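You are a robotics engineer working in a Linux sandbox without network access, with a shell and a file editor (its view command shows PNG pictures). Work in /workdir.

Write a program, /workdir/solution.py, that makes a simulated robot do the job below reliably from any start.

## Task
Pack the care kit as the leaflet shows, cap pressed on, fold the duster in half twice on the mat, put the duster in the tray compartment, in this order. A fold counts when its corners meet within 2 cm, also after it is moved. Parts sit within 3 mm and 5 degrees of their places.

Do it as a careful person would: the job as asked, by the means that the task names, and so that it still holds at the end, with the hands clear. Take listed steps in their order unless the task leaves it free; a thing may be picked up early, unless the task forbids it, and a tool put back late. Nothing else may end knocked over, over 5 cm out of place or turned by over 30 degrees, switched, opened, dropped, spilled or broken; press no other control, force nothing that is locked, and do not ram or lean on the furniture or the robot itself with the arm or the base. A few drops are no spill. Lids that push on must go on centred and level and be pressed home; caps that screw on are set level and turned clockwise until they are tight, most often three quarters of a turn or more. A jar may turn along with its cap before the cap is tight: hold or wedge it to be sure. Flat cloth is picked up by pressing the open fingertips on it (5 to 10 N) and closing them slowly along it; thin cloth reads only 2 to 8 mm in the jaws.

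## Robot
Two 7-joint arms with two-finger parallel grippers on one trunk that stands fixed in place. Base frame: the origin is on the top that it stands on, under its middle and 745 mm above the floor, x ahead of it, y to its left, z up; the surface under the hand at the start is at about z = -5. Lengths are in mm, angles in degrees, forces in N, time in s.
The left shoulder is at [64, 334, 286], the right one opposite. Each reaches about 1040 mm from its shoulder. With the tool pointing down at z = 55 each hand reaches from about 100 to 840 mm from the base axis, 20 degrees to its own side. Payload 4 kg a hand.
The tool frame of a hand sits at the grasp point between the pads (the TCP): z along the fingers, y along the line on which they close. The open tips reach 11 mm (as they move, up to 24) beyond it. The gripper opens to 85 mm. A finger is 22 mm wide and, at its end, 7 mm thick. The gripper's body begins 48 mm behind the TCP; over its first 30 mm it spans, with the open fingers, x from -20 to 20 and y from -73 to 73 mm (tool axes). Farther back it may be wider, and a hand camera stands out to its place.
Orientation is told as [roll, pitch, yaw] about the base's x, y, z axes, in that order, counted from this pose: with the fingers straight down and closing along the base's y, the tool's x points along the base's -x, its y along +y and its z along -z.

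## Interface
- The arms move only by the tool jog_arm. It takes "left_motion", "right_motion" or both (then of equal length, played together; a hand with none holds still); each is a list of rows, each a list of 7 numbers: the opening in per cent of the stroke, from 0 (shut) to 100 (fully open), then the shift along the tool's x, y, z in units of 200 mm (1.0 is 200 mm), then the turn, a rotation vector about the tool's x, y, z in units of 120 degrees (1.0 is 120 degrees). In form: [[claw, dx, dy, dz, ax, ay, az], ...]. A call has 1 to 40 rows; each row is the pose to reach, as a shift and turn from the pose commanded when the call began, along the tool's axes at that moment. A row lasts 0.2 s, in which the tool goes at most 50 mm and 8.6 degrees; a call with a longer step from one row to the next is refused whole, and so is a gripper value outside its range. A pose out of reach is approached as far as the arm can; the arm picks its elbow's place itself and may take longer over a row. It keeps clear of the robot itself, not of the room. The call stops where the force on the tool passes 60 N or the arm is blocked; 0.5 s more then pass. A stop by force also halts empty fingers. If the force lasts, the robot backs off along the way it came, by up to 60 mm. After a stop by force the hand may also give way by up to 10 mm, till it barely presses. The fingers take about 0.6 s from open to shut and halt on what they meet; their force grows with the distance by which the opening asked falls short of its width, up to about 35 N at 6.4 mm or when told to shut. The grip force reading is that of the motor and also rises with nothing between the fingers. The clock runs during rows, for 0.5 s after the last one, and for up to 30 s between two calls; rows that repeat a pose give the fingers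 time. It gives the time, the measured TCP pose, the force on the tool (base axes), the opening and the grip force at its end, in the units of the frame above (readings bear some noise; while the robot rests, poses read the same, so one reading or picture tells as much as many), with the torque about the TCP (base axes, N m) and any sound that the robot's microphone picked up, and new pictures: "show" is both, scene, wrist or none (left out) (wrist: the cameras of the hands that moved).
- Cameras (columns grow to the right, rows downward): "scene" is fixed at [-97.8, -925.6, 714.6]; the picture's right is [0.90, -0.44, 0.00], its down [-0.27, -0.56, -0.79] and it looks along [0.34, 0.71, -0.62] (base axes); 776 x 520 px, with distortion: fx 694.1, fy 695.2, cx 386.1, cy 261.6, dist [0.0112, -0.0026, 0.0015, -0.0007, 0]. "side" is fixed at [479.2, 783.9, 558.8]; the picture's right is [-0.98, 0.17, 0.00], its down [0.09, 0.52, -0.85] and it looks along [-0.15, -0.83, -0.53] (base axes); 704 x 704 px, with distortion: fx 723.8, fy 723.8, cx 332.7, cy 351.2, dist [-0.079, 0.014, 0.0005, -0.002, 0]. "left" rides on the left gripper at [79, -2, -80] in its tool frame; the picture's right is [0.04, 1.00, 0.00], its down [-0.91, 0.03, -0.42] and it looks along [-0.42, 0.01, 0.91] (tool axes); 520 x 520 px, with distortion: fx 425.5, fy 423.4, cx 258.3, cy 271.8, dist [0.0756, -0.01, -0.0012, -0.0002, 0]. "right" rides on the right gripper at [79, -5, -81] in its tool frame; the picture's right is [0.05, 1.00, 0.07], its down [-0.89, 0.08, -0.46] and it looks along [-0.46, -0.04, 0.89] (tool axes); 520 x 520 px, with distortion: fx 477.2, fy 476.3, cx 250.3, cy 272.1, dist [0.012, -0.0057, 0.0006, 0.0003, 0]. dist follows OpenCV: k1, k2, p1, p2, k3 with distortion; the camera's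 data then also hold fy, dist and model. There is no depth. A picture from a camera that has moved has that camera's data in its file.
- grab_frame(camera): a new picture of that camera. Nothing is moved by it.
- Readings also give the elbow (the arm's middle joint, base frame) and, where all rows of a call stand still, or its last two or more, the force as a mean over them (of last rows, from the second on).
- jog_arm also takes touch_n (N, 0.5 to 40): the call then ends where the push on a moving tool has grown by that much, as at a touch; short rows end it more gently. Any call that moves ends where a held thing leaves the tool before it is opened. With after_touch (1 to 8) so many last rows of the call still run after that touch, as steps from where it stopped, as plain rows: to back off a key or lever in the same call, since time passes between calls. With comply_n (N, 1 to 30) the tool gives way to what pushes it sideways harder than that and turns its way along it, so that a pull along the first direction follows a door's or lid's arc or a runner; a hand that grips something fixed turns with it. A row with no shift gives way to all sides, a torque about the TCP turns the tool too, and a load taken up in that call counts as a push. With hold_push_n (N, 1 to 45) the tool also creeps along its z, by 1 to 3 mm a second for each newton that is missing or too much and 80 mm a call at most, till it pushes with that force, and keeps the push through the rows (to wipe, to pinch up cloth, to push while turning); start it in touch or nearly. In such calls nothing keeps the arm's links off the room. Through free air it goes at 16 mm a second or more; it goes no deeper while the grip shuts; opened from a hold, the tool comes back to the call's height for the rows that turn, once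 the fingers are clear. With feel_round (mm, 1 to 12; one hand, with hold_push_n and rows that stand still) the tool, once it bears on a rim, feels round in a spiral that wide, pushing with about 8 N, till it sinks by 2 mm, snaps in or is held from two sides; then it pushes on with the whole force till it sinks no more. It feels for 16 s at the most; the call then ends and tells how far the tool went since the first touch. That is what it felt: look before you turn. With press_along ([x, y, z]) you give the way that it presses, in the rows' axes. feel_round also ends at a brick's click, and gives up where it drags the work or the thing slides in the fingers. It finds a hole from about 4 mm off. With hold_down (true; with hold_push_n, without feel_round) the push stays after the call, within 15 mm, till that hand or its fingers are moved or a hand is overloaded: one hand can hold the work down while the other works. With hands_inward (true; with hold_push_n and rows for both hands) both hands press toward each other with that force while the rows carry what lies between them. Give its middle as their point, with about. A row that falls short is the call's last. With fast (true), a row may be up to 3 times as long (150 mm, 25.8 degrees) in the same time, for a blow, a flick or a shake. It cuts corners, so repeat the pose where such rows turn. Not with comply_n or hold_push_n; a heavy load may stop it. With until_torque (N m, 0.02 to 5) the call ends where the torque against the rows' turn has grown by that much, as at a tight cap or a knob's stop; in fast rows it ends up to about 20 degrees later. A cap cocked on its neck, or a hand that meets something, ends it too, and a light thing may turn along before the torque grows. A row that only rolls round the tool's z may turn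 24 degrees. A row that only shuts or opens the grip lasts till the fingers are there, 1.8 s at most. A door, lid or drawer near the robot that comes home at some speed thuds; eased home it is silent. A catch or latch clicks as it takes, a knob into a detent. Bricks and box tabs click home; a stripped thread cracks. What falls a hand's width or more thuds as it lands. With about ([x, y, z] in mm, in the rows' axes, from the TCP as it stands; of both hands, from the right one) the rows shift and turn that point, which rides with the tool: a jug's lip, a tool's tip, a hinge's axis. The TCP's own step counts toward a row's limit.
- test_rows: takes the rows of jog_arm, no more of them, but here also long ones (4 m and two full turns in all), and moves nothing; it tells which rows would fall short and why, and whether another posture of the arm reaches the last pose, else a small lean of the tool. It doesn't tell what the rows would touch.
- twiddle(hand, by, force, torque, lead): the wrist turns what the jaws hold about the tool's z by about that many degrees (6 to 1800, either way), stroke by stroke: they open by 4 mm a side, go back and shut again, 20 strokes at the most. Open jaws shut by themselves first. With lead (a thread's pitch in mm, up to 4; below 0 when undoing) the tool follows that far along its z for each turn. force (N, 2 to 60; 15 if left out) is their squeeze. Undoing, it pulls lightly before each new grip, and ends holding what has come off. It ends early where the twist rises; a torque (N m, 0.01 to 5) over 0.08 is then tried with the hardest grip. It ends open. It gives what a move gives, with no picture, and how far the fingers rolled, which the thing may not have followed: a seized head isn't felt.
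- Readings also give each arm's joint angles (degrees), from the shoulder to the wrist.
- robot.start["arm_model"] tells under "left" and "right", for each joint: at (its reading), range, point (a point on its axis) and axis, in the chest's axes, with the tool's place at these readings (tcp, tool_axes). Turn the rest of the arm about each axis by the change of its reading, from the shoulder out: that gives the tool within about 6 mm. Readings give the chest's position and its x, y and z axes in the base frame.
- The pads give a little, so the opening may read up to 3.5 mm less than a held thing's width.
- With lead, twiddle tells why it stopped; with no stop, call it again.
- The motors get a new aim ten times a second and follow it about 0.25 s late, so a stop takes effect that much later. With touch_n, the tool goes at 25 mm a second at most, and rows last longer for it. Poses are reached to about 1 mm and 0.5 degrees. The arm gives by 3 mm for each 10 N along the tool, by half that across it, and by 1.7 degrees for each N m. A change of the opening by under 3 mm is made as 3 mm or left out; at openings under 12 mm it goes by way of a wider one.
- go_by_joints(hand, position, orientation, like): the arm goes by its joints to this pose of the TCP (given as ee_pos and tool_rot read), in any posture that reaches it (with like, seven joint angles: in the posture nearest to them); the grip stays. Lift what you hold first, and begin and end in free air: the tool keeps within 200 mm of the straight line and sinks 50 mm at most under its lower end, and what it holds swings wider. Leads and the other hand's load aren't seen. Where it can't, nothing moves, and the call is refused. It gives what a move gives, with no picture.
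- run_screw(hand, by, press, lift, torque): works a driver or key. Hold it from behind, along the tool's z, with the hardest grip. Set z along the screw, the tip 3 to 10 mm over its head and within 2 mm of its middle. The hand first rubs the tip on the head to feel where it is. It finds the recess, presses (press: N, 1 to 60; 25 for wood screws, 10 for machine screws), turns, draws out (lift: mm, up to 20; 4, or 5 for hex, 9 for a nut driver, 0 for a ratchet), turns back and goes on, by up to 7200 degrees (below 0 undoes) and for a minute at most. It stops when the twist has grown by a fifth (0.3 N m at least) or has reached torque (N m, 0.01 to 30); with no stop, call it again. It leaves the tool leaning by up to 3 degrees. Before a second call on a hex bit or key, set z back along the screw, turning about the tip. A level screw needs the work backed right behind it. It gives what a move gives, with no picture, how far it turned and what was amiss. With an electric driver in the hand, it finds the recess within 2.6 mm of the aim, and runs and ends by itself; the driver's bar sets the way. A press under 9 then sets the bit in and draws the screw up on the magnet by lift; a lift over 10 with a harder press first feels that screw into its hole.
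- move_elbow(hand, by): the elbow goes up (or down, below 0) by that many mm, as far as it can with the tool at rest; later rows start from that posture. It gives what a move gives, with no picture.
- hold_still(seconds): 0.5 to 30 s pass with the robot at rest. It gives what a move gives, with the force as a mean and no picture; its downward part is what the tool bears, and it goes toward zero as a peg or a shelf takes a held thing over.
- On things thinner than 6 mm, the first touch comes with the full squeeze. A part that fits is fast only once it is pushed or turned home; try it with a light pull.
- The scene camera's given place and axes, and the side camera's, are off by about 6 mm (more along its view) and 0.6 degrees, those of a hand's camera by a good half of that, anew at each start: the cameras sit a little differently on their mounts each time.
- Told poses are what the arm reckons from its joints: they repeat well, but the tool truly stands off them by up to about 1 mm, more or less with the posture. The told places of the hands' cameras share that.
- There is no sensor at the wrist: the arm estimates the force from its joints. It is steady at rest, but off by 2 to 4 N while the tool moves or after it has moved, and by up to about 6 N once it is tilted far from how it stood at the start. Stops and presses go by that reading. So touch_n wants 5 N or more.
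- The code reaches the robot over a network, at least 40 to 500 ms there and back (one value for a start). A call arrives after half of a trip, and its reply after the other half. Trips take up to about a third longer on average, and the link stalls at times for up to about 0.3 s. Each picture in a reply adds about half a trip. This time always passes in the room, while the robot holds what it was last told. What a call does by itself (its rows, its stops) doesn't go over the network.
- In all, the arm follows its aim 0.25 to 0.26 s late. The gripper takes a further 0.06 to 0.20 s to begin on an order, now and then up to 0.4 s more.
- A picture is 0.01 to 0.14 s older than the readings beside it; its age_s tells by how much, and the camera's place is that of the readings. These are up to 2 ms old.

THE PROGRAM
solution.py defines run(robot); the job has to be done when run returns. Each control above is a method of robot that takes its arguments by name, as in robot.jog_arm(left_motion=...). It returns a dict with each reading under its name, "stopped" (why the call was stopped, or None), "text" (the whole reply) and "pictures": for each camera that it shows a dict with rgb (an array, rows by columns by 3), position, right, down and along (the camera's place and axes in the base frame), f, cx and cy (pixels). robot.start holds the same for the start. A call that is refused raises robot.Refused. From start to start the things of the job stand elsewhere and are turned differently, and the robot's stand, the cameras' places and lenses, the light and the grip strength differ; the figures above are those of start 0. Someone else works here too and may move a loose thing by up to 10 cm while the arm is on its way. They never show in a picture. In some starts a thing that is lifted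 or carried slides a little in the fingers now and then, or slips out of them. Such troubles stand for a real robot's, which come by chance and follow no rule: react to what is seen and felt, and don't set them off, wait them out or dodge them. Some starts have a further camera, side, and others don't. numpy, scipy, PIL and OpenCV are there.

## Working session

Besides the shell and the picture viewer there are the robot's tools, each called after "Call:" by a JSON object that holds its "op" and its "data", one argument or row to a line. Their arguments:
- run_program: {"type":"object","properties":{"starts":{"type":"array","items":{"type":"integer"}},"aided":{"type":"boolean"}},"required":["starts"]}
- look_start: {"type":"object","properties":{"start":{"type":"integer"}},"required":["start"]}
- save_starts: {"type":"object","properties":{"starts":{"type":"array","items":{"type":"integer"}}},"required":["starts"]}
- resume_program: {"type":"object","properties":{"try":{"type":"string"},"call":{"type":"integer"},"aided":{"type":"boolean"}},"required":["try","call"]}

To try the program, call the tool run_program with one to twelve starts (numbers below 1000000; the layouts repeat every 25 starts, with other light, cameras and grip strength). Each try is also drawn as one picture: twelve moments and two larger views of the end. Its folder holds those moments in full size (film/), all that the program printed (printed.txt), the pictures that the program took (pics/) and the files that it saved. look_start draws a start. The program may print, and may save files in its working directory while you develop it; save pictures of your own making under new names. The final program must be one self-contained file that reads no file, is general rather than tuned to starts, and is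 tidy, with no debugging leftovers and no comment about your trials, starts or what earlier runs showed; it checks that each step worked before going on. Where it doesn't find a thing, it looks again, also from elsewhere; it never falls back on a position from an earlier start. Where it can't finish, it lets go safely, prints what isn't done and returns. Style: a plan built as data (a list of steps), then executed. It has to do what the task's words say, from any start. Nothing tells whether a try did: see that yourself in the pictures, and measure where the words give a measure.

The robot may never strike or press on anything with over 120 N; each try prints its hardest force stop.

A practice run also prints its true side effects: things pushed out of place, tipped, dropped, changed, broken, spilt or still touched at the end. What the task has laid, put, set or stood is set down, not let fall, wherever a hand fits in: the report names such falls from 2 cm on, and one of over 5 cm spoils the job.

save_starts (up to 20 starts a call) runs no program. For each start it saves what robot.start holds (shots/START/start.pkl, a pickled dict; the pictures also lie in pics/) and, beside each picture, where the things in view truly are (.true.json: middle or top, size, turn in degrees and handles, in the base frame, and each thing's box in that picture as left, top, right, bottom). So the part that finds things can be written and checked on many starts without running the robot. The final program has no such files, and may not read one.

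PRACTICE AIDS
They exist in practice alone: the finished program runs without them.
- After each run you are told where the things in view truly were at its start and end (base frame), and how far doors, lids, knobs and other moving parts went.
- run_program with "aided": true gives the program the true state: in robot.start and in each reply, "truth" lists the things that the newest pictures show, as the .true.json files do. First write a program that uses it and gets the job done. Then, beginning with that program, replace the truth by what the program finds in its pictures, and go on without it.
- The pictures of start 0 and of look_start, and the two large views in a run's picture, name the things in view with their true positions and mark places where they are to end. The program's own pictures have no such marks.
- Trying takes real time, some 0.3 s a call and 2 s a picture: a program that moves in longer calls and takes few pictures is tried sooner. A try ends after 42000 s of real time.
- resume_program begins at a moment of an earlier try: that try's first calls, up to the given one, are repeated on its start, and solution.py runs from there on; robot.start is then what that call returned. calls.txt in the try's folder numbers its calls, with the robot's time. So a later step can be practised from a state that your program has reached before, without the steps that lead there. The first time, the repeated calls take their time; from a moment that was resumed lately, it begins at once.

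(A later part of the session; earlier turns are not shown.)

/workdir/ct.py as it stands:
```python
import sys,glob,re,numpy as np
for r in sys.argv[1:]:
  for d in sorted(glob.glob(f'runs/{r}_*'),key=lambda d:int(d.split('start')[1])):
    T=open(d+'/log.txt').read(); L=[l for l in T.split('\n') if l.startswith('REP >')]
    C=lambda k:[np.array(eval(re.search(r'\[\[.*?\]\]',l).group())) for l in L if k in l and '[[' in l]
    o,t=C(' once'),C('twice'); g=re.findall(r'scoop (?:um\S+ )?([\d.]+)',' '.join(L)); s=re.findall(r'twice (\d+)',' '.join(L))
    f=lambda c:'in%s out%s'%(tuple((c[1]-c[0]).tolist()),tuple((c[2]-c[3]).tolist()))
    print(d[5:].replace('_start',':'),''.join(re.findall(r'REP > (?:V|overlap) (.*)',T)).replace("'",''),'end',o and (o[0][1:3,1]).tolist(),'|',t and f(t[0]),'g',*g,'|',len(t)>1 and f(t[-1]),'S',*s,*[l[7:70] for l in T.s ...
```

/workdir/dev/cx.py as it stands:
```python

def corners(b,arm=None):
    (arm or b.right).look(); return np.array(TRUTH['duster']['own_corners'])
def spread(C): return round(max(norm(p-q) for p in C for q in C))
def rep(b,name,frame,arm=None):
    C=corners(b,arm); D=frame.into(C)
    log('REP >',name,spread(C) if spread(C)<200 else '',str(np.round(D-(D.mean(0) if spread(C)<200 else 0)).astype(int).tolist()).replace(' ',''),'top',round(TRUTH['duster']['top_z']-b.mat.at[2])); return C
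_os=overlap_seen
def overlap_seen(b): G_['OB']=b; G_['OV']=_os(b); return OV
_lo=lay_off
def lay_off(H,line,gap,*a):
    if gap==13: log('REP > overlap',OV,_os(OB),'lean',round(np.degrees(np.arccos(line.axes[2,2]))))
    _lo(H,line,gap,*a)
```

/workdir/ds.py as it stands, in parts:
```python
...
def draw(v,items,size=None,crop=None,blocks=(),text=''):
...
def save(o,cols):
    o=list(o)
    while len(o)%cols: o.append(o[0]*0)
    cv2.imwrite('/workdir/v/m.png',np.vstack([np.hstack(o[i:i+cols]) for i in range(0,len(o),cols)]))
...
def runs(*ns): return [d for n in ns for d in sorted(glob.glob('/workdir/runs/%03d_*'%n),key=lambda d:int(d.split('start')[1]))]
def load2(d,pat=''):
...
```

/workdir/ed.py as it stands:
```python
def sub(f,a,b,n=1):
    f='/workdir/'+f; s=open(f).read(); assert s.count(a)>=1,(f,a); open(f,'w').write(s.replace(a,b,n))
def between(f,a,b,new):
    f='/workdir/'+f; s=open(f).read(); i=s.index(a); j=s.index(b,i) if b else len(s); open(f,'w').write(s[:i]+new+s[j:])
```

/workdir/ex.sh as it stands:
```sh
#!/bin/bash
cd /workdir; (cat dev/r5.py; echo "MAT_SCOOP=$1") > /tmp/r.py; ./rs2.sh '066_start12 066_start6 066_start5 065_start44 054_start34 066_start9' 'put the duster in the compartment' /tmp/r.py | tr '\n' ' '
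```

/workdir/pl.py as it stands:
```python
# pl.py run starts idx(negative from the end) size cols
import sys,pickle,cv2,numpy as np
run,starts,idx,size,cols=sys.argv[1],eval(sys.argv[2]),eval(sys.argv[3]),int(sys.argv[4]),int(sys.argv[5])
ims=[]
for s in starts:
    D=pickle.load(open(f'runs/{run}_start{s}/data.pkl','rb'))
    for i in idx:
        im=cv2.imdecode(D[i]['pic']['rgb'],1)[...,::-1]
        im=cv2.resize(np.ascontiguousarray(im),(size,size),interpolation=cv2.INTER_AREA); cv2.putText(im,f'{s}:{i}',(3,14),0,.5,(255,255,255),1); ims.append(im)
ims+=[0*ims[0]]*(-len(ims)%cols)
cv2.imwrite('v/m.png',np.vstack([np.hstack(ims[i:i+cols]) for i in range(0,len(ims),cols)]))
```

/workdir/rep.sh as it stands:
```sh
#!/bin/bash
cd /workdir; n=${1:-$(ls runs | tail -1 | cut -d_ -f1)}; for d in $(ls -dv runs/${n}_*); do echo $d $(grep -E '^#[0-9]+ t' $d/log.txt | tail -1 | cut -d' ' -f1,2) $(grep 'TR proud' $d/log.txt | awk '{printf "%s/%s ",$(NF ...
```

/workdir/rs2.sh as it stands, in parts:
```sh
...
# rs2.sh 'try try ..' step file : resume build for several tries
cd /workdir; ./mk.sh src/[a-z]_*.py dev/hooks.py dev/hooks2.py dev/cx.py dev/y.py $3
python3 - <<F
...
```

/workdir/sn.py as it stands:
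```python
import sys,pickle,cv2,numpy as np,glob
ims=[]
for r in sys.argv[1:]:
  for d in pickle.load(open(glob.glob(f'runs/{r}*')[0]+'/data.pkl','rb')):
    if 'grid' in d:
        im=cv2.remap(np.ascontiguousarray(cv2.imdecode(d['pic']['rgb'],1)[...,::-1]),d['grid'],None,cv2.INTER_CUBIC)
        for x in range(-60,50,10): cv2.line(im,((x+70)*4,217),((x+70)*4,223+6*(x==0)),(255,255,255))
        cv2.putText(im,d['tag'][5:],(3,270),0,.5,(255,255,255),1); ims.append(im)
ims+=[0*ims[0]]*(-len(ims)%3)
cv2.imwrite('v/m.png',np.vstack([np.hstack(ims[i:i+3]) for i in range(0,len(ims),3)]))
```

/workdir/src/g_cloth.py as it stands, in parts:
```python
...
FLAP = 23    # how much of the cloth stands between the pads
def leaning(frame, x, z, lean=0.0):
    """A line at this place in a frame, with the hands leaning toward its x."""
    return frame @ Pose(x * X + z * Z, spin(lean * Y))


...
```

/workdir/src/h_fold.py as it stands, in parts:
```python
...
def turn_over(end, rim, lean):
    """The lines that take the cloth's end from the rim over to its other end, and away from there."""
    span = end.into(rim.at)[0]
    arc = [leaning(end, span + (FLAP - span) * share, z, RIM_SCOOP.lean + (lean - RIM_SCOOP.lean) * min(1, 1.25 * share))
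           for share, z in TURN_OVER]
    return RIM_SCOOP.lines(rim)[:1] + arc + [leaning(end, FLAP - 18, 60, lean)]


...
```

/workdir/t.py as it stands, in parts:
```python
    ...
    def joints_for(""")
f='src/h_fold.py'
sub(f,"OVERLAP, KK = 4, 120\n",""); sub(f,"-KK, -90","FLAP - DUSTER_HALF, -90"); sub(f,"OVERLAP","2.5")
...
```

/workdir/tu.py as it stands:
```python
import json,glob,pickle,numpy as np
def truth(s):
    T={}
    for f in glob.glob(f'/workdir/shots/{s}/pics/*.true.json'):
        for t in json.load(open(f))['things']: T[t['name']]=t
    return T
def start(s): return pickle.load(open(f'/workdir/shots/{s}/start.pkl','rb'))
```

Call:
{"op": "run_program", "data": {
  "starts": [19,5,12,0,14],
  "aided": true
}}

```text
start 19: the program ran to its end; ended at 215 s after 87 calls; force stops 0; side effects: none; picture: runs/070_start19/film.png
truly, at the start (base frame, mm): small wax tin middle [415.0, -424.0, 5.0], turned 115.0 degrees; cork block middle [595.0, -327.0, 8.0], turned -140.0 degrees; oil bottle middle [173.0, -186.0, 33.0], turned -149.0 degrees; wax brush middle [275.0, -368.0, 40.0], turned -87.0 degrees; beech wax stick middle [425.0, -359.0, 25.0], turned -87.0 degrees; walnut wax stick middle [325.0, -365.0, 25.0], turned -87.0 degrees; white wax stick middle [375.0, -362.0, 25.0], turned -87.0 degrees; bottle cap middle [131.0, -292.0, 0.0], turned 50.0 degrees; duster middle [356.0, 205.0, -4.0], its own corners [[196.0, 313.0, -5.0], [244.0, 47.0, -5.0], [517.0, 96.0, -5.0], [469.0, 363.0, -5.0]], 99% lying open; mat top [366.0, 188.0, -6.0], turned -87.0 degrees; tray compartment top [460.0, -106.0, -3.0], turned -86.0 degrees; leaflet middle [669.0, -18.0, 124.0], turned -87.0 degrees; wooden tray middle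 [390.0, -112.0, 6.0], turned -86.0 degrees
truly, at the end (base frame, mm): small wax tin middle [415.0, -424.0, 5.0], turned 115.0 degrees; cork block middle [595.0, -327.0, 8.0], turned -140.0 degrees; oil bottle middle [173.0, -186.0, 33.0], turned -149.0 degrees; wax brush middle [275.0, -368.0, 40.0], turned -87.0 degrees; beech wax stick middle [425.0, -359.0, 25.0], turned -87.0 degrees; walnut wax stick middle [325.0, -365.0, 25.0], turned -87.0 degrees; white wax stick middle [375.0, -362.0, 25.0], turned -87.0 degrees; bottle cap middle [131.0, -292.0, 0.0], turned 50.0 degrees; duster middle [433.0, 173.0, -3.0], its own corners [[362.0, 233.0, -4.0], [360.0, 236.0, -3.0], [363.0, 230.0, -2.0], [370.0, 226.0, -5.0]], 27% lying open; mat top [366.0, 188.0, -6.0], turned -87.0 degrees; tray compartment top [460.0, -106.0, -3.0], turned -86.0 degrees; leaflet middle [669.0, -18.0, 124.0], turned -87.0 degrees; wooden tray middle [390.0, -112.0, 6.0], turned -86.0 degrees

start 5: the program ran to its end; ended at 232 s after 97 calls; force stops 0; side effects: none; picture: runs/070_start5/film.png
truly, at the start (base frame, mm): small wax tin middle [502.0, -208.0, 12.0], turned 178.0 degrees; cork block middle [349.0, -372.0, 15.0], turned -129.0 degrees; oil bottle middle [574.0, -225.0, 40.0], turned 164.0 degrees; wax brush middle [331.0, -317.0, 47.0], turned -84.0 degrees; beech wax stick middle [381.0, -312.0, 32.0], turned -84.0 degrees; walnut wax stick middle [282.0, -322.0, 32.0], turned -84.0 degrees; white wax stick middle [431.0, -306.0, 32.0], turned -84.0 degrees; bottle cap middle [258.0, -371.0, 6.0], turned 93.0 degrees; duster middle [331.0, 259.0, 2.0], its own corners [[161.0, 352.0, 1.0], [233.0, 91.0, 1.0], [501.0, 165.0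, 1.0], [429.0, 427.0, 1.0]], 99% lying open; mat top [346.0, 238.0, 1.0], turned -84.0 degrees; tray compartment top [446.0, -64.0, 4.0], turned -81.0 degrees; leaflet middle [660.0, 66.0, 131.0], turned -84.0 degrees; wooden tray middle [377.0, -75.0, 13.0], turned -81.0 degrees
truly, at the end (base frame, mm): small wax tin middle [502.0, -208.0, 12.0], turned 178.0 degrees; cork block middle [349.0, -372.0, 15.0], turned -129.0 degrees; oil bottle middle [574.0, -225.0, 40.0], turned 164.0 degrees; wax brush middle [331.0, -317.0, 47.0], turned -84.0 degrees; beech wax stick middle [381.0, -312.0, 32.0], turned -84.0 degrees; walnut wax stick middle [282.0, -322.0, 32.0], turned -84.0 degrees; white wax stick middle [431.0, -306.0, 32.0], turned -84.0 degrees; bottle cap middle [258.0, -371.0, 6.0], turned 93.0 degrees; duster middle [444.0, -64.0, 7.0], its own corners [[371.0, -9.0, 5.0], [366.0, -10.0, 6.0], [371.0, -12.0, 7.0], [372.0, -13.0, 4.0]], 27% lying open; mat top [346.0, 238.0, 1.0], turned -84.0 degrees; tray compartment top [446.0, -64.0, 4.0], turned -81.0 degrees; wooden tray middle [377.0, -75.0, 13.0], turned -81.0 degrees; leaflet middle [660.0, 66.0, 131.0], turned -84.0 degrees

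start 12: the program ran to its end; ended at 237 s after 99 calls; force stops 0; side effects: none; picture: runs/070_start12/film.png
truly, at the start (base frame, mm): small wax tin middle [677.0, -493.0, 12.0], turned -166.0 degrees; cork block middle [428.0, -532.0, 15.0], turned -44.0 degrees; oil bottle middle [730.0, -245.0, 40.0], turned -137.0 degrees; wax brush middle [602.0, -433.0, 47.0], turned -43.0 degrees; beech wax stick middle [670.0, -360.0, 32.0], turned -43.0 degrees; walnut wax stick middle [636.0, -396.0, 32.0], turned -43.0 degrees; white wax stick middle [568.0, -470.0, 32.0], turned -43.0 degrees; bottle cap middle [778.0, -207.0, 7.0], turned -150.0 degrees; duster middle [266.0, -37.0, 2.0], its own corners [[75.0, -70.0, 2.0], [293.0, -229.0, 2.0], [458.0, -6.0, 2.0], [239.0, 155.0, 2.0]], 99% lying open; mat top [248.0, -6.0, 1.0], turned -43.0 degrees; tray compartment top [532.0, -177.0, 4.0], turned -41.0 degrees; leaflet middle [598.0, 72.0, 131.0], turned -43.0 degrees; wooden tray middle [485.0, -230.0, 13.0], turned -41.0 degrees
truly, at the end (base frame, mm): small wax tin middle [677.0, -493.0, 12.0], turned -166.0 degrees; cork block middle [428.0, -532.0, 15.0], turned -44.0 degrees; oil bottle middle [730.0, -245.0, 40.0], turned -137.0 degrees; wax brush middle [602.0, -433.0, 47.0], turned -43.0 degrees; beech wax stick middle [670.0, -360.0, 32.0], turned -43.0 degrees; walnut wax stick middle [636.0, -396.0, 32.0], turned -43.0 degrees; white wax stick middle [568.0, -470.0, 32.0], turned -43.0 degrees; bottle cap middle [778.0, -207.0, 7.0], turned -150.0 degrees; duster middle [533.0, -182.0, 7.0], its own corners [[440.0, -189.0, 6.0], [440.0, -185.0, 6.0], [443.0, -188.0, 7.0], [443.0, -191.0, 5.0]], 27% lying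 open; mat top [248.0, -6.0, 1.0], turned -43.0 degrees; tray compartment top [532.0, -177.0, 4.0], turned -41.0 degrees; wooden tray middle [485.0, -230.0, 13.0], turned -41.0 degrees; leaflet middle [598.0, 72.0, 131.0], turned -43.0 degrees

start 0: the program ran to its end; ended at 230 s after 97 calls; force stops 0; side effects: none; picture: runs/070_start0/film.png
truly, at the start (base frame, mm): small wax tin middle [188.0, -312.0, 9.0], turned 12.0 degrees; cork block middle [263.0, -353.0, 12.0], turned -151.0 degrees; oil bottle middle [489.0, -401.0, 37.0], turned 14.0 degrees; wax brush middle [296.0, -426.0, 44.0], turned -85.0 degrees; beech wax stick middle [396.0, -418.0, 29.0], turned -85.0 degrees; walnut wax stick middle [446.0, -413.0, 29.0], turned -85.0 degrees; white wax stick middle [346.0, -422.0, 29.0], turned -85.0 degrees; bottle cap middle [341.0, -558.0, 4.0], turned 50.0 degrees; duster middle [384.0, 146.0, 0.0], its own corners [[222.0, 251.0, -1.0], [274.0, -15.0, -1.0], [547.0, 39.0, -1.0], [495.0, 305.0, -1.0]], 99% lying open; mat top [373.0, 133.0, -2.0], turned -85.0 degrees; tray compartment top [469.0, -162.0, 1.0], turned -82.0 degrees; wooden tray middle [400.0, -171.0, 10.0], turned -82.0 degrees; leaflet middle [680.0, -34.0, 128.0], turned -85.0 degrees
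truly, at the end (base frame, mm): small wax tin middle [188.0, -312.0, 9.0], turned 12.0 degrees; cork block middle [263.0, -353.0, 12.0], turned -151.0 degrees; oil bottle middle [489.0, -401.0, 37.0], turned 14.0 degrees; wax brush middle [296.0, -426.0, 44.0], turned -85.0 degrees; beech wax stick middle [396.0, -418.0, 29.0], turned -85.0 degrees; walnut wax stick middle [446.0, -413.0, 29.0], turned -85.0 degrees; white wax stick middle [346.0, -422.0, 29.0], turned -85.0 degrees; bottle cap middle [341.0, -558.0, 4.0], turned 50.0 degrees; duster middle [471.0, -163.0, 4.0], its own corners [[398.0, -99.0, 3.0], [402.0, -104.0, 4.0], [402.0, -110.0, 5.0], [401.0, -103.0, 2.0]], 28% lying open; mat top [373.0, 133.0, -2.0], turned -85.0 degrees; tray compartment top [469.0, -162.0, 1.0], turned -82.0 degrees; wooden tray middle [400.0, -171.0, 10.0], turned -82.0 degrees; leaflet middle [680.0, -34.0, 128.0], turned -85.0 degrees

start 14: the program ran to its end; ended at 219 s after 97 calls; force stops 0; side effects: none; picture: runs/070_start14/film.png
truly, at the start (base frame, mm): small wax tin middle [377.0, -545.0, 9.0], turned 91.0 degrees; cork block middle [79.0, -551.0, 12.0], turned 15.0 degrees; oil bottle middle [3.0, -605.0, 37.0], turned 145.0 degrees; wax brush middle [262.0, -620.0, 44.0], turned -94.0 degrees; beech wax stick middle [163.0, -614.0, 29.0], turned -94.0 degrees; walnut wax stick middle [212.0, -617.0, 29.0], turned -94.0 degrees; white wax stick middle [312.0, -623.0, 29.0], turned -94.0 degrees; bottle cap middle [387.0, -707.0, 3.0], turned 7.0 degrees; duster middle [315.0, -97.0, -1.0], its own corners [[176.0, 37.0, -2.0], [176.0, -233.0, -2.0], [454.0, -233.0, -2.0], [454.0, 39.0, -2.0]], 99% lying open; mat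 top [321.0, -73.0, -2.0], turned -94.0 degrees; tray compartment top [377.0, -400.0, 1.0], turned -96.0 degrees; leaflet middle [602.0, -296.0, 127.0], turned -94.0 degrees
truly, at the end (base frame, mm): small wax tin middle [377.0, -545.0, 9.0], turned 91.0 degrees; cork block middle [79.0, -551.0, 12.0], turned 15.0 degrees; oil bottle middle [3.0, -605.0, 37.0], turned 145.0 degrees; wax brush middle [262.0, -620.0, 44.0], turned -94.0 degrees; beech wax stick middle [163.0, -614.0, 29.0], turned -94.0 degrees; walnut wax stick middle [212.0, -617.0, 29.0], turned -94.0 degrees; white wax stick middle [312.0, -623.0, 29.0], turned -94.0 degrees; bottle cap middle [387.0, -707.0, 3.0], turned 7.0 degrees; duster middle [374.0, -406.0, 3.0], its own corners [[316.0, -334.0, 2.0], [315.0, -335.0, 3.0], [314.0, -338.0, 4.0], [316.0, -337.0, 1.0]], 26% lying open; mat top [321.0, -73.0, -2.0], turned -94.0 degrees; tray compartment top [377.0, -400.0, 1.0], turned -96.0 degrees; wooden tray middle [307.0, -393.0, 10.0], turned -96.0 degrees; leaflet middle [602.0, -296.0, 127.0], turned -94.0 degrees
```

```bash
cd /workdir && python3 ct.py 070; cat > t32.py <<'E'
from ds import *
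o=[]
for d in runs(int(sys.argv[1]))[:5]:
    o.append(draw(load2(d,'overlap')[0],[],330,text=d[-7:]))
save(o,5)
E
python3 t32.py 70
```

```text
070:0 0.8 7.7 lean 25 end [-267, -271] | in(0, 5) out(3, 6) g 2.4 12.8 | in(4, -5) out(0, -7) S 10 12
070:5 6.8 6.8 lean 10 end [-268, -272] | in(-2, 8) out(8, 13) g 1.9 3.1 | in(-5, -1) out(-1, 1) S 16 7
070:12 -1.7 6.4 lean 25 end [-267, -272] | in(4, 4) out(7, 8) g 2.0 3.6 | in(3, 3) out(2, 2) S 11 7
070:14 -1.7 6.9 lean 25 end [-269, -270] | in(3, 6) out(1, 5) g 1.9 3.1 | in(-1, -1) out(-2, -2) S 8 5
070:19 2.5 2.6 lean 10 end [-269, -268] | in(-2, 3) out(-10, -2) g 2.0 0.0 | False S 13 put the duster in the compartment: the fingers do not hold the 
```

View /workdir/v/m.png

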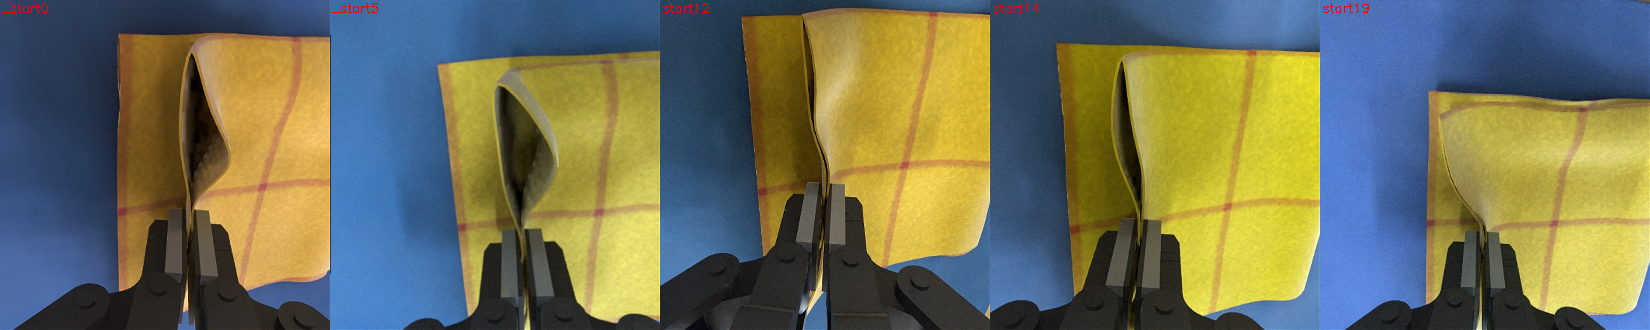

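```bash
cd /workdir && grep 'REP' runs/070_start19/log.txt | cut -c1-150; python3 pl.py 070 '(19,)' '(-10,-9,-8,-7,-4,-3,-2,-1)' 380 4;  awk '/REP STEP fold the duster in half #/{a=1} /REP STEP check the first/{a=0} a' runs/070_start19/log.txt | tail -22 | cut -c1-150
```

```text
REP STEP bench #2
REP > tray [-0.4, -0.5, 0.1]
REP > V
REP STEP fold the duster in half #15
REP > uster  [[-140,137],[-142,-134],[136,-136],[138,135]] d [-7,17] s0.68 c1.00 f0.00
REP > pinch um0.75/61 (-113, 2.0) (113, 2.0)
REP STEP check the first fold #44
REP >  once  [[0,1],[-1,-269],[3,-268],[11,-1]] d [0,-2] s0.77 c1.00 f0.00
REP STEP fold the duster in half again #52
REP > scoop um0.88/104 2.0
REP > overlap 2.5 2.6 lean 10
REP STEP check the second fold #69
REP > twice 13 [[1,-2],[-1,1],[1,-5],[11,-3]] d [1,3] s0.72 c1.00 f0.00
REP STEP put the duster in the compartment #77
REP > scoop um0.67/66 0.0
REP !! put the duster in the compartment: the fingers do not hold the duster
REP !! Not done: put the duster in the compartment; check the duster in the compartment
REP END
#34 t83.1 jog r  [379.4, 94.3, 20.1] [-0.1, -0.2, 100.7] F [1.4, -0.8, 1.2] gap 27.6 0.2 q [54, 49, 1, 88, -2, 42, -131] ['stopped in row 4 (left hand
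#35 t114.4 jog l  [337.8, 316.1, 21.1] [-0.1, -0.1, 100.5] F [-1.0, 0.8, -0.9] gap 2.0 42.1 q [2, 32, 0, 138, 2, 10, 74] 
#35 t114.4 jog r  [379.1, 93.3, 20.8] [0.0, -0.2, 100.7] F [0.9, -0.9, 0.3] gap 2.0 18.0 q [54, 49, 1, 89, -2, 42, -131] 
REP > pinch um0.75/61 (-113, 2.0) (113, 2.0)
#36 t118.0 jog l  [337.2, 318.7, 190.8] [0.0, -0.1, 100.6] F [-1.0, 1.8, -0.6] gap 2.0 41.9 q [-1, 5, -4, 125, 1, 49, 77] 
#36 t118.0 jog r  [379.6, 90.4, 190.8] [0.1, 0.2, 100.6] F [2.5, 0.7, 0.5] gap 2.0 17.9 q [54, 35, 3, 79, -2, 66, -131] 
#37 t119.9 jog l  [305.8, 271.2, 190.6] [0.1, 0.1, 93.0] F [-1.2, 1.6, -0.5] gap 2.0 41.9 q [4, 2, -9, 129, 0, 49, 74] 
#37 t119.9 jog r  [318.0, 39.1, 190.6] [0.0, -0.1, 93.0] F [1.8, 0.0, 0.8] gap 2.0 18.5 q [58, 26, 5, 96, -2, 58, -140] 
#38 t126.3 jog l  [484.3, 280.3, 31.1] [9.6, 0.1, 92.8] F [0.2, 0.9, 4.2] gap 2.0 41.7 q [2, 44, -5, 100, 3, 46, 79] 
#38 t126.3 jog r  [494.8, 48.1, 30.1] [9.7, 0.1, 93.0] F [1.2, 0.5, 1.5] gap 2.0 18.2 q [38, 58, 1, 66, -7, 65, -121] 
#39 t130.6 jog l  [339.6, 273.1, 192.0] [0.3, 0.1, 93.2] F [-1.4, 0.9, -0.1] gap 2.0 41.9 q [3, 7, -9, 124, 1, 50, 74] 
#39 t130.6 jog r  [351.3, 41.1, 191.2] [0.2, 0.1, 93.0] F [2.8, -1.0, -1.1] gap 2.0 18.1 q [54, 28, 4, 91, -2, 61, -137] 
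#40 t132.8 jog l  [275.2, 195.0, 191.0] [0.0, 0.0, 95.0] F [-0.5, 2.3, 0.0] gap 2.0 41.4 q [15, 3, -17, 128, 1, 49, 52] 
#40 t132.8 jog r  [293.8, -35.9, 191.3] [0.0, 0.1, 94.7] F [3.2, -0.1, 0.7] gap 2.0 18.3 q [54, 17, 4, 110, -1, 54, -135] 
#41 t139.3 jog l  [485.2, 216.6, 30.3] [9.8, 6.8, 94.8] F [1.1, 1.5, 4.5] gap 2.0 41.8 q [0, 46, -14, 99, 1, 44, 75] 
#41 t139.3 jog r  [504.5, -13.7, 56.6] [10.0, 6.9, 94.8] F [1.7, -0.7, 1.0] gap 2.0 18.1 q [38, 55, 6, 67, -4, 70, -119] 
#42 t140.7 jog l  [487.2, 217.0, 36.6] [10.0, 6.8, 94.8] F [-0.8, 0.6, -0.1] gap 45.6 0.0 q [0, 45, -14, 98, 1, 46, 75] 
#42 t140.7 jog r  [506.5, -13.1, 64.7] [10.0, 6.9, 94.8] F [1.6, -1.1, 0.5] gap 45.6 0.1 q [38, 55, 6, 66, -4, 71, -118] 
#43 t142.0 jog l  [489.8, 216.3, 72.0] [9.9, 6.8, 94.9] F [-0.8, 1.3, 0.2] gap 45.6 0.0 q [-1, 42, -15, 97, 1, 51, 74] 
#43 t142.0 jog r  [509.2, -13.3, 99.3] [10.0, 6.9, 94.8] F [1.0, -1.1, 1.0] gap 45.6 0.1 q [38, 52, 5, 64, -3, 76, -119] 
#44 t143.2 jog l  [484.3, 216.4, 136.8] [9.9, 6.8, 94.9] F [-0.6, 1.9, -1.6] gap 45.6 0.0 q [-2, 35, -16, 94, 0, 59, 74] 
#44 t143.2 jog r  [503.7, -13.9, 164.3] [10.0, 6.9, 94.8] F [2.2, -1.2, -0.1] gap 45.6 0.0 q [38, 48, 5, 61, -3, 83, -119] 
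```

View /workdir/v/m.png

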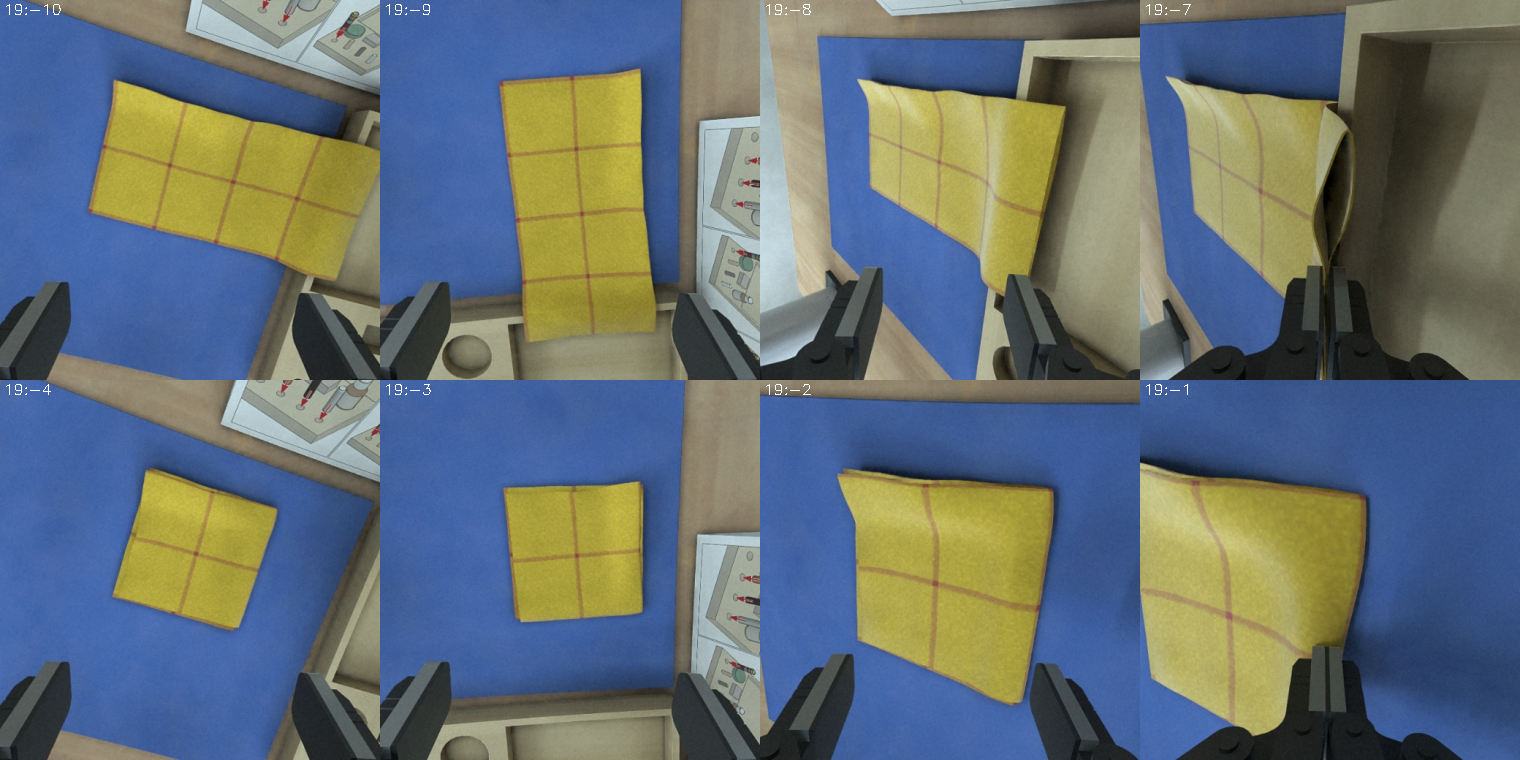

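```bash
cd /workdir && python3 - <<'E'
from ed import *
sub('src/h_fold.py','leaning(end, FLAP - 18, 60, lean)]','leaning(end, FLAP - 22, 12, lean), leaning(end, FLAP - 30, 60, lean)]')
sub('dev/cx.py','_os=overlap_seen','OV=OB=None; _os=overlap_seen')
sub('ex.sh','066_start9','070_start19 070_start0')
E
./ex.sh 'Scoop(7,((30,12,34),(30,.3,34),(22,.3,26),(16,.3,20),(10,.3,14),(5,1,9),(-2,3,0))); SIDE=True'
```

```text
066_start12 76 066_start6 74 066_start5 74 065_start44 460 054_start34 464 070_start19 77 070_start0 77 
```

Call:
{"op": "resume_program", "data": {
  "try": "070_start19",
  "call": 77,
  "aided": true
}}

```text
start 19: the program ran to its end; ended at 294 s after 47 calls; force stops 0; side effects: none; picture: runs/071_start19/film.png
truly, at the start (base frame, mm): small wax tin middle [415.0, -424.0, 5.0], turned 115.0 degrees; cork block middle [595.0, -327.0, 8.0], turned -140.0 degrees; oil bottle middle [173.0, -186.0, 33.0], turned -149.0 degrees; wax brush middle [275.0, -368.0, 40.0], turned -87.0 degrees; beech wax stick middle [425.0, -359.0, 25.0], turned -87.0 degrees; walnut wax stick middle [325.0, -365.0, 25.0], turned -87.0 degrees; white wax stick middle [375.0, -362.0, 25.0], turned -87.0 degrees; bottle cap middle [131.0, -292.0, 0.0], turned 50.0 degrees; duster middle [356.0, 205.0, -4.0], its own corners [[196.0, 313.0, -5.0], [244.0, 47.0, -5.0], [517.0, 96.0, -5.0], [469.0, 363.0, -5.0]], 99% lying open; mat top [366.0, 188.0, -6.0], turned -87.0 degrees; tray compartment top [460.0, -106.0, -3.0], turned -86.0 degrees; leaflet middle [669.0, -18.0, 124.0], turned -87.0 degrees; wooden tray middle [390.0, -112.0, 6.0], turned -86.0 degrees
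truly, at the end (base frame, mm): small wax tin middle [415.0, -424.0, 5.0], turned 115.0 degrees; cork block middle [595.0, -327.0, 8.0], turned -140.0 degrees; oil bottle middle [173.0, -186.0, 33.0], turned -149.0 degrees; wax brush middle [275.0, -368.0, 40.0], turned -87.0 degrees; beech wax stick middle [425.0, -359.0, 25.0], turned -87.0 degrees; walnut wax stick middle [325.0, -365.0, 25.0], turned -87.0 degrees; white wax stick middle [375.0, -362.0, 25.0], turned -87.0 degrees; bottle cap middle [131.0, -292.0, 0.0], turned 50.0 degrees; duster middle [462.0, -89.0, 1.0], its own corners [[403.0, -19.0, 18.0], [411.0, -18.0, 22.0], [385.0, -58.0, -2.0], [405.0, -19.0, 7.0]], 29% lying open; mat top [366.0, 188.0, -6.0], turned -87.0 degrees; tray compartment top [460.0, -106.0, -3.0], turned -86.0 degrees; wooden tray middle [390.0, -112.0, 6.0], turned -86.0 degrees; leaflet middle [669.0, -18.0, 124.0], turned -87.0 degrees
```

Call:
{"op": "resume_program", "data": {
  "try": "066_start12",
  "call": 76,
  "aided": true
}}

```text
start 12: the program ran to its end; ended at 289 s after 48 calls; force stops 0; side effects: none; picture: runs/072_start12/film.png
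truly, at the start (base frame, mm): small wax tin middle [677.0, -493.0, 12.0], turned -166.0 degrees; cork block middle [428.0, -532.0, 15.0], turned -44.0 degrees; oil bottle middle [730.0, -245.0, 40.0], turned -137.0 degrees; wax brush middle [602.0, -433.0, 47.0], turned -43.0 degrees; beech wax stick middle [670.0, -360.0, 32.0], turned -43.0 degrees; walnut wax stick middle [636.0, -396.0, 32.0], turned -43.0 degrees; white wax stick middle [568.0, -470.0, 32.0], turned -43.0 degrees; bottle cap middle [778.0, -207.0, 7.0], turned -150.0 degrees; duster middle [266.0, -37.0, 2.0], its own corners [[75.0, -70.0, 2.0], [293.0, -229.0, 2.0], [458.0, -6.0, 2.0], [239.0, 155.0, 2.0]], 99% lying open; mat top [248.0, -6.0, 1.0], turned -43.0 degrees; tray compartment top [532.0, -177.0, 4.0], turned -41.0 degrees; leaflet middle [598.0, 72.0, 131.0], turned -43.0 degrees; wooden tray middle [485.0, -230.0, 13.0], turned -41.0 degrees
truly, at the end (base frame, mm): small wax tin middle [677.0, -493.0, 12.0], turned -166.0 degrees; cork block middle [428.0, -532.0, 15.0], turned -44.0 degrees; oil bottle middle [730.0, -245.0, 40.0], turned -137.0 degrees; wax brush middle [602.0, -433.0, 47.0], turned -43.0 degrees; beech wax stick middle [670.0, -360.0, 32.0], turned -43.0 degrees; walnut wax stick middle [636.0, -396.0, 32.0], turned -43.0 degrees; white wax stick middle [568.0, -470.0, 32.0], turned -43.0 degrees; bottle cap middle [778.0, -207.0, 7.0], turned -150.0 degrees; duster middle [532.0, -166.0, 8.0], its own corners [[432.0, -152.0, 17.0], [454.0, -134.0, 8.0], [454.0, -174.0, 7.0], [431.0, -156.0, 5.0]], 29% lying open; mat top [248.0, -6.0, 1.0], turned -43.0 degrees; tray compartment top [532.0, -177.0, 4.0], turned -41.0 degrees; wooden tray middle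 [485.0, -230.0, 13.0], turned -41.0 degrees; leaflet middle [598.0, 72.0, 131.0], turned -43.0 degrees
```

```bash
cd /workdir && ./rep.sh 071; ./rep.sh 072; python3 sn.py 071 072
```

```text
runs/071_start19 #46 t293.7
> twice 13 [[0,-2],[-1,1],[1,-5],[10,-3]] d [1,2] s0.72 y0.87/-0.43
> side -25 -190 170 70 140
> 21.6
> twice 53 [[18,-3],[26,-2],[-2,-41],[20,-3]] d [2,25] s0.38 y0.87/0.30 2.0
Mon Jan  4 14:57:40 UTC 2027
runs/072_start12 #47 t288.7
> twice 7 [[-1,2],[4,-2],[3,-4],[-1,-3]] d [-1,0] s0.68 y1.09/-0.28
> side -25 -190 70 0 140
> 9.6
> twice 40 [[0,-2],[28,-2],[3,-33],[-4,-4]] d [22,25] s0.56 y1.10/0.28 2.0
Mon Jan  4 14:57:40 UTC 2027
```

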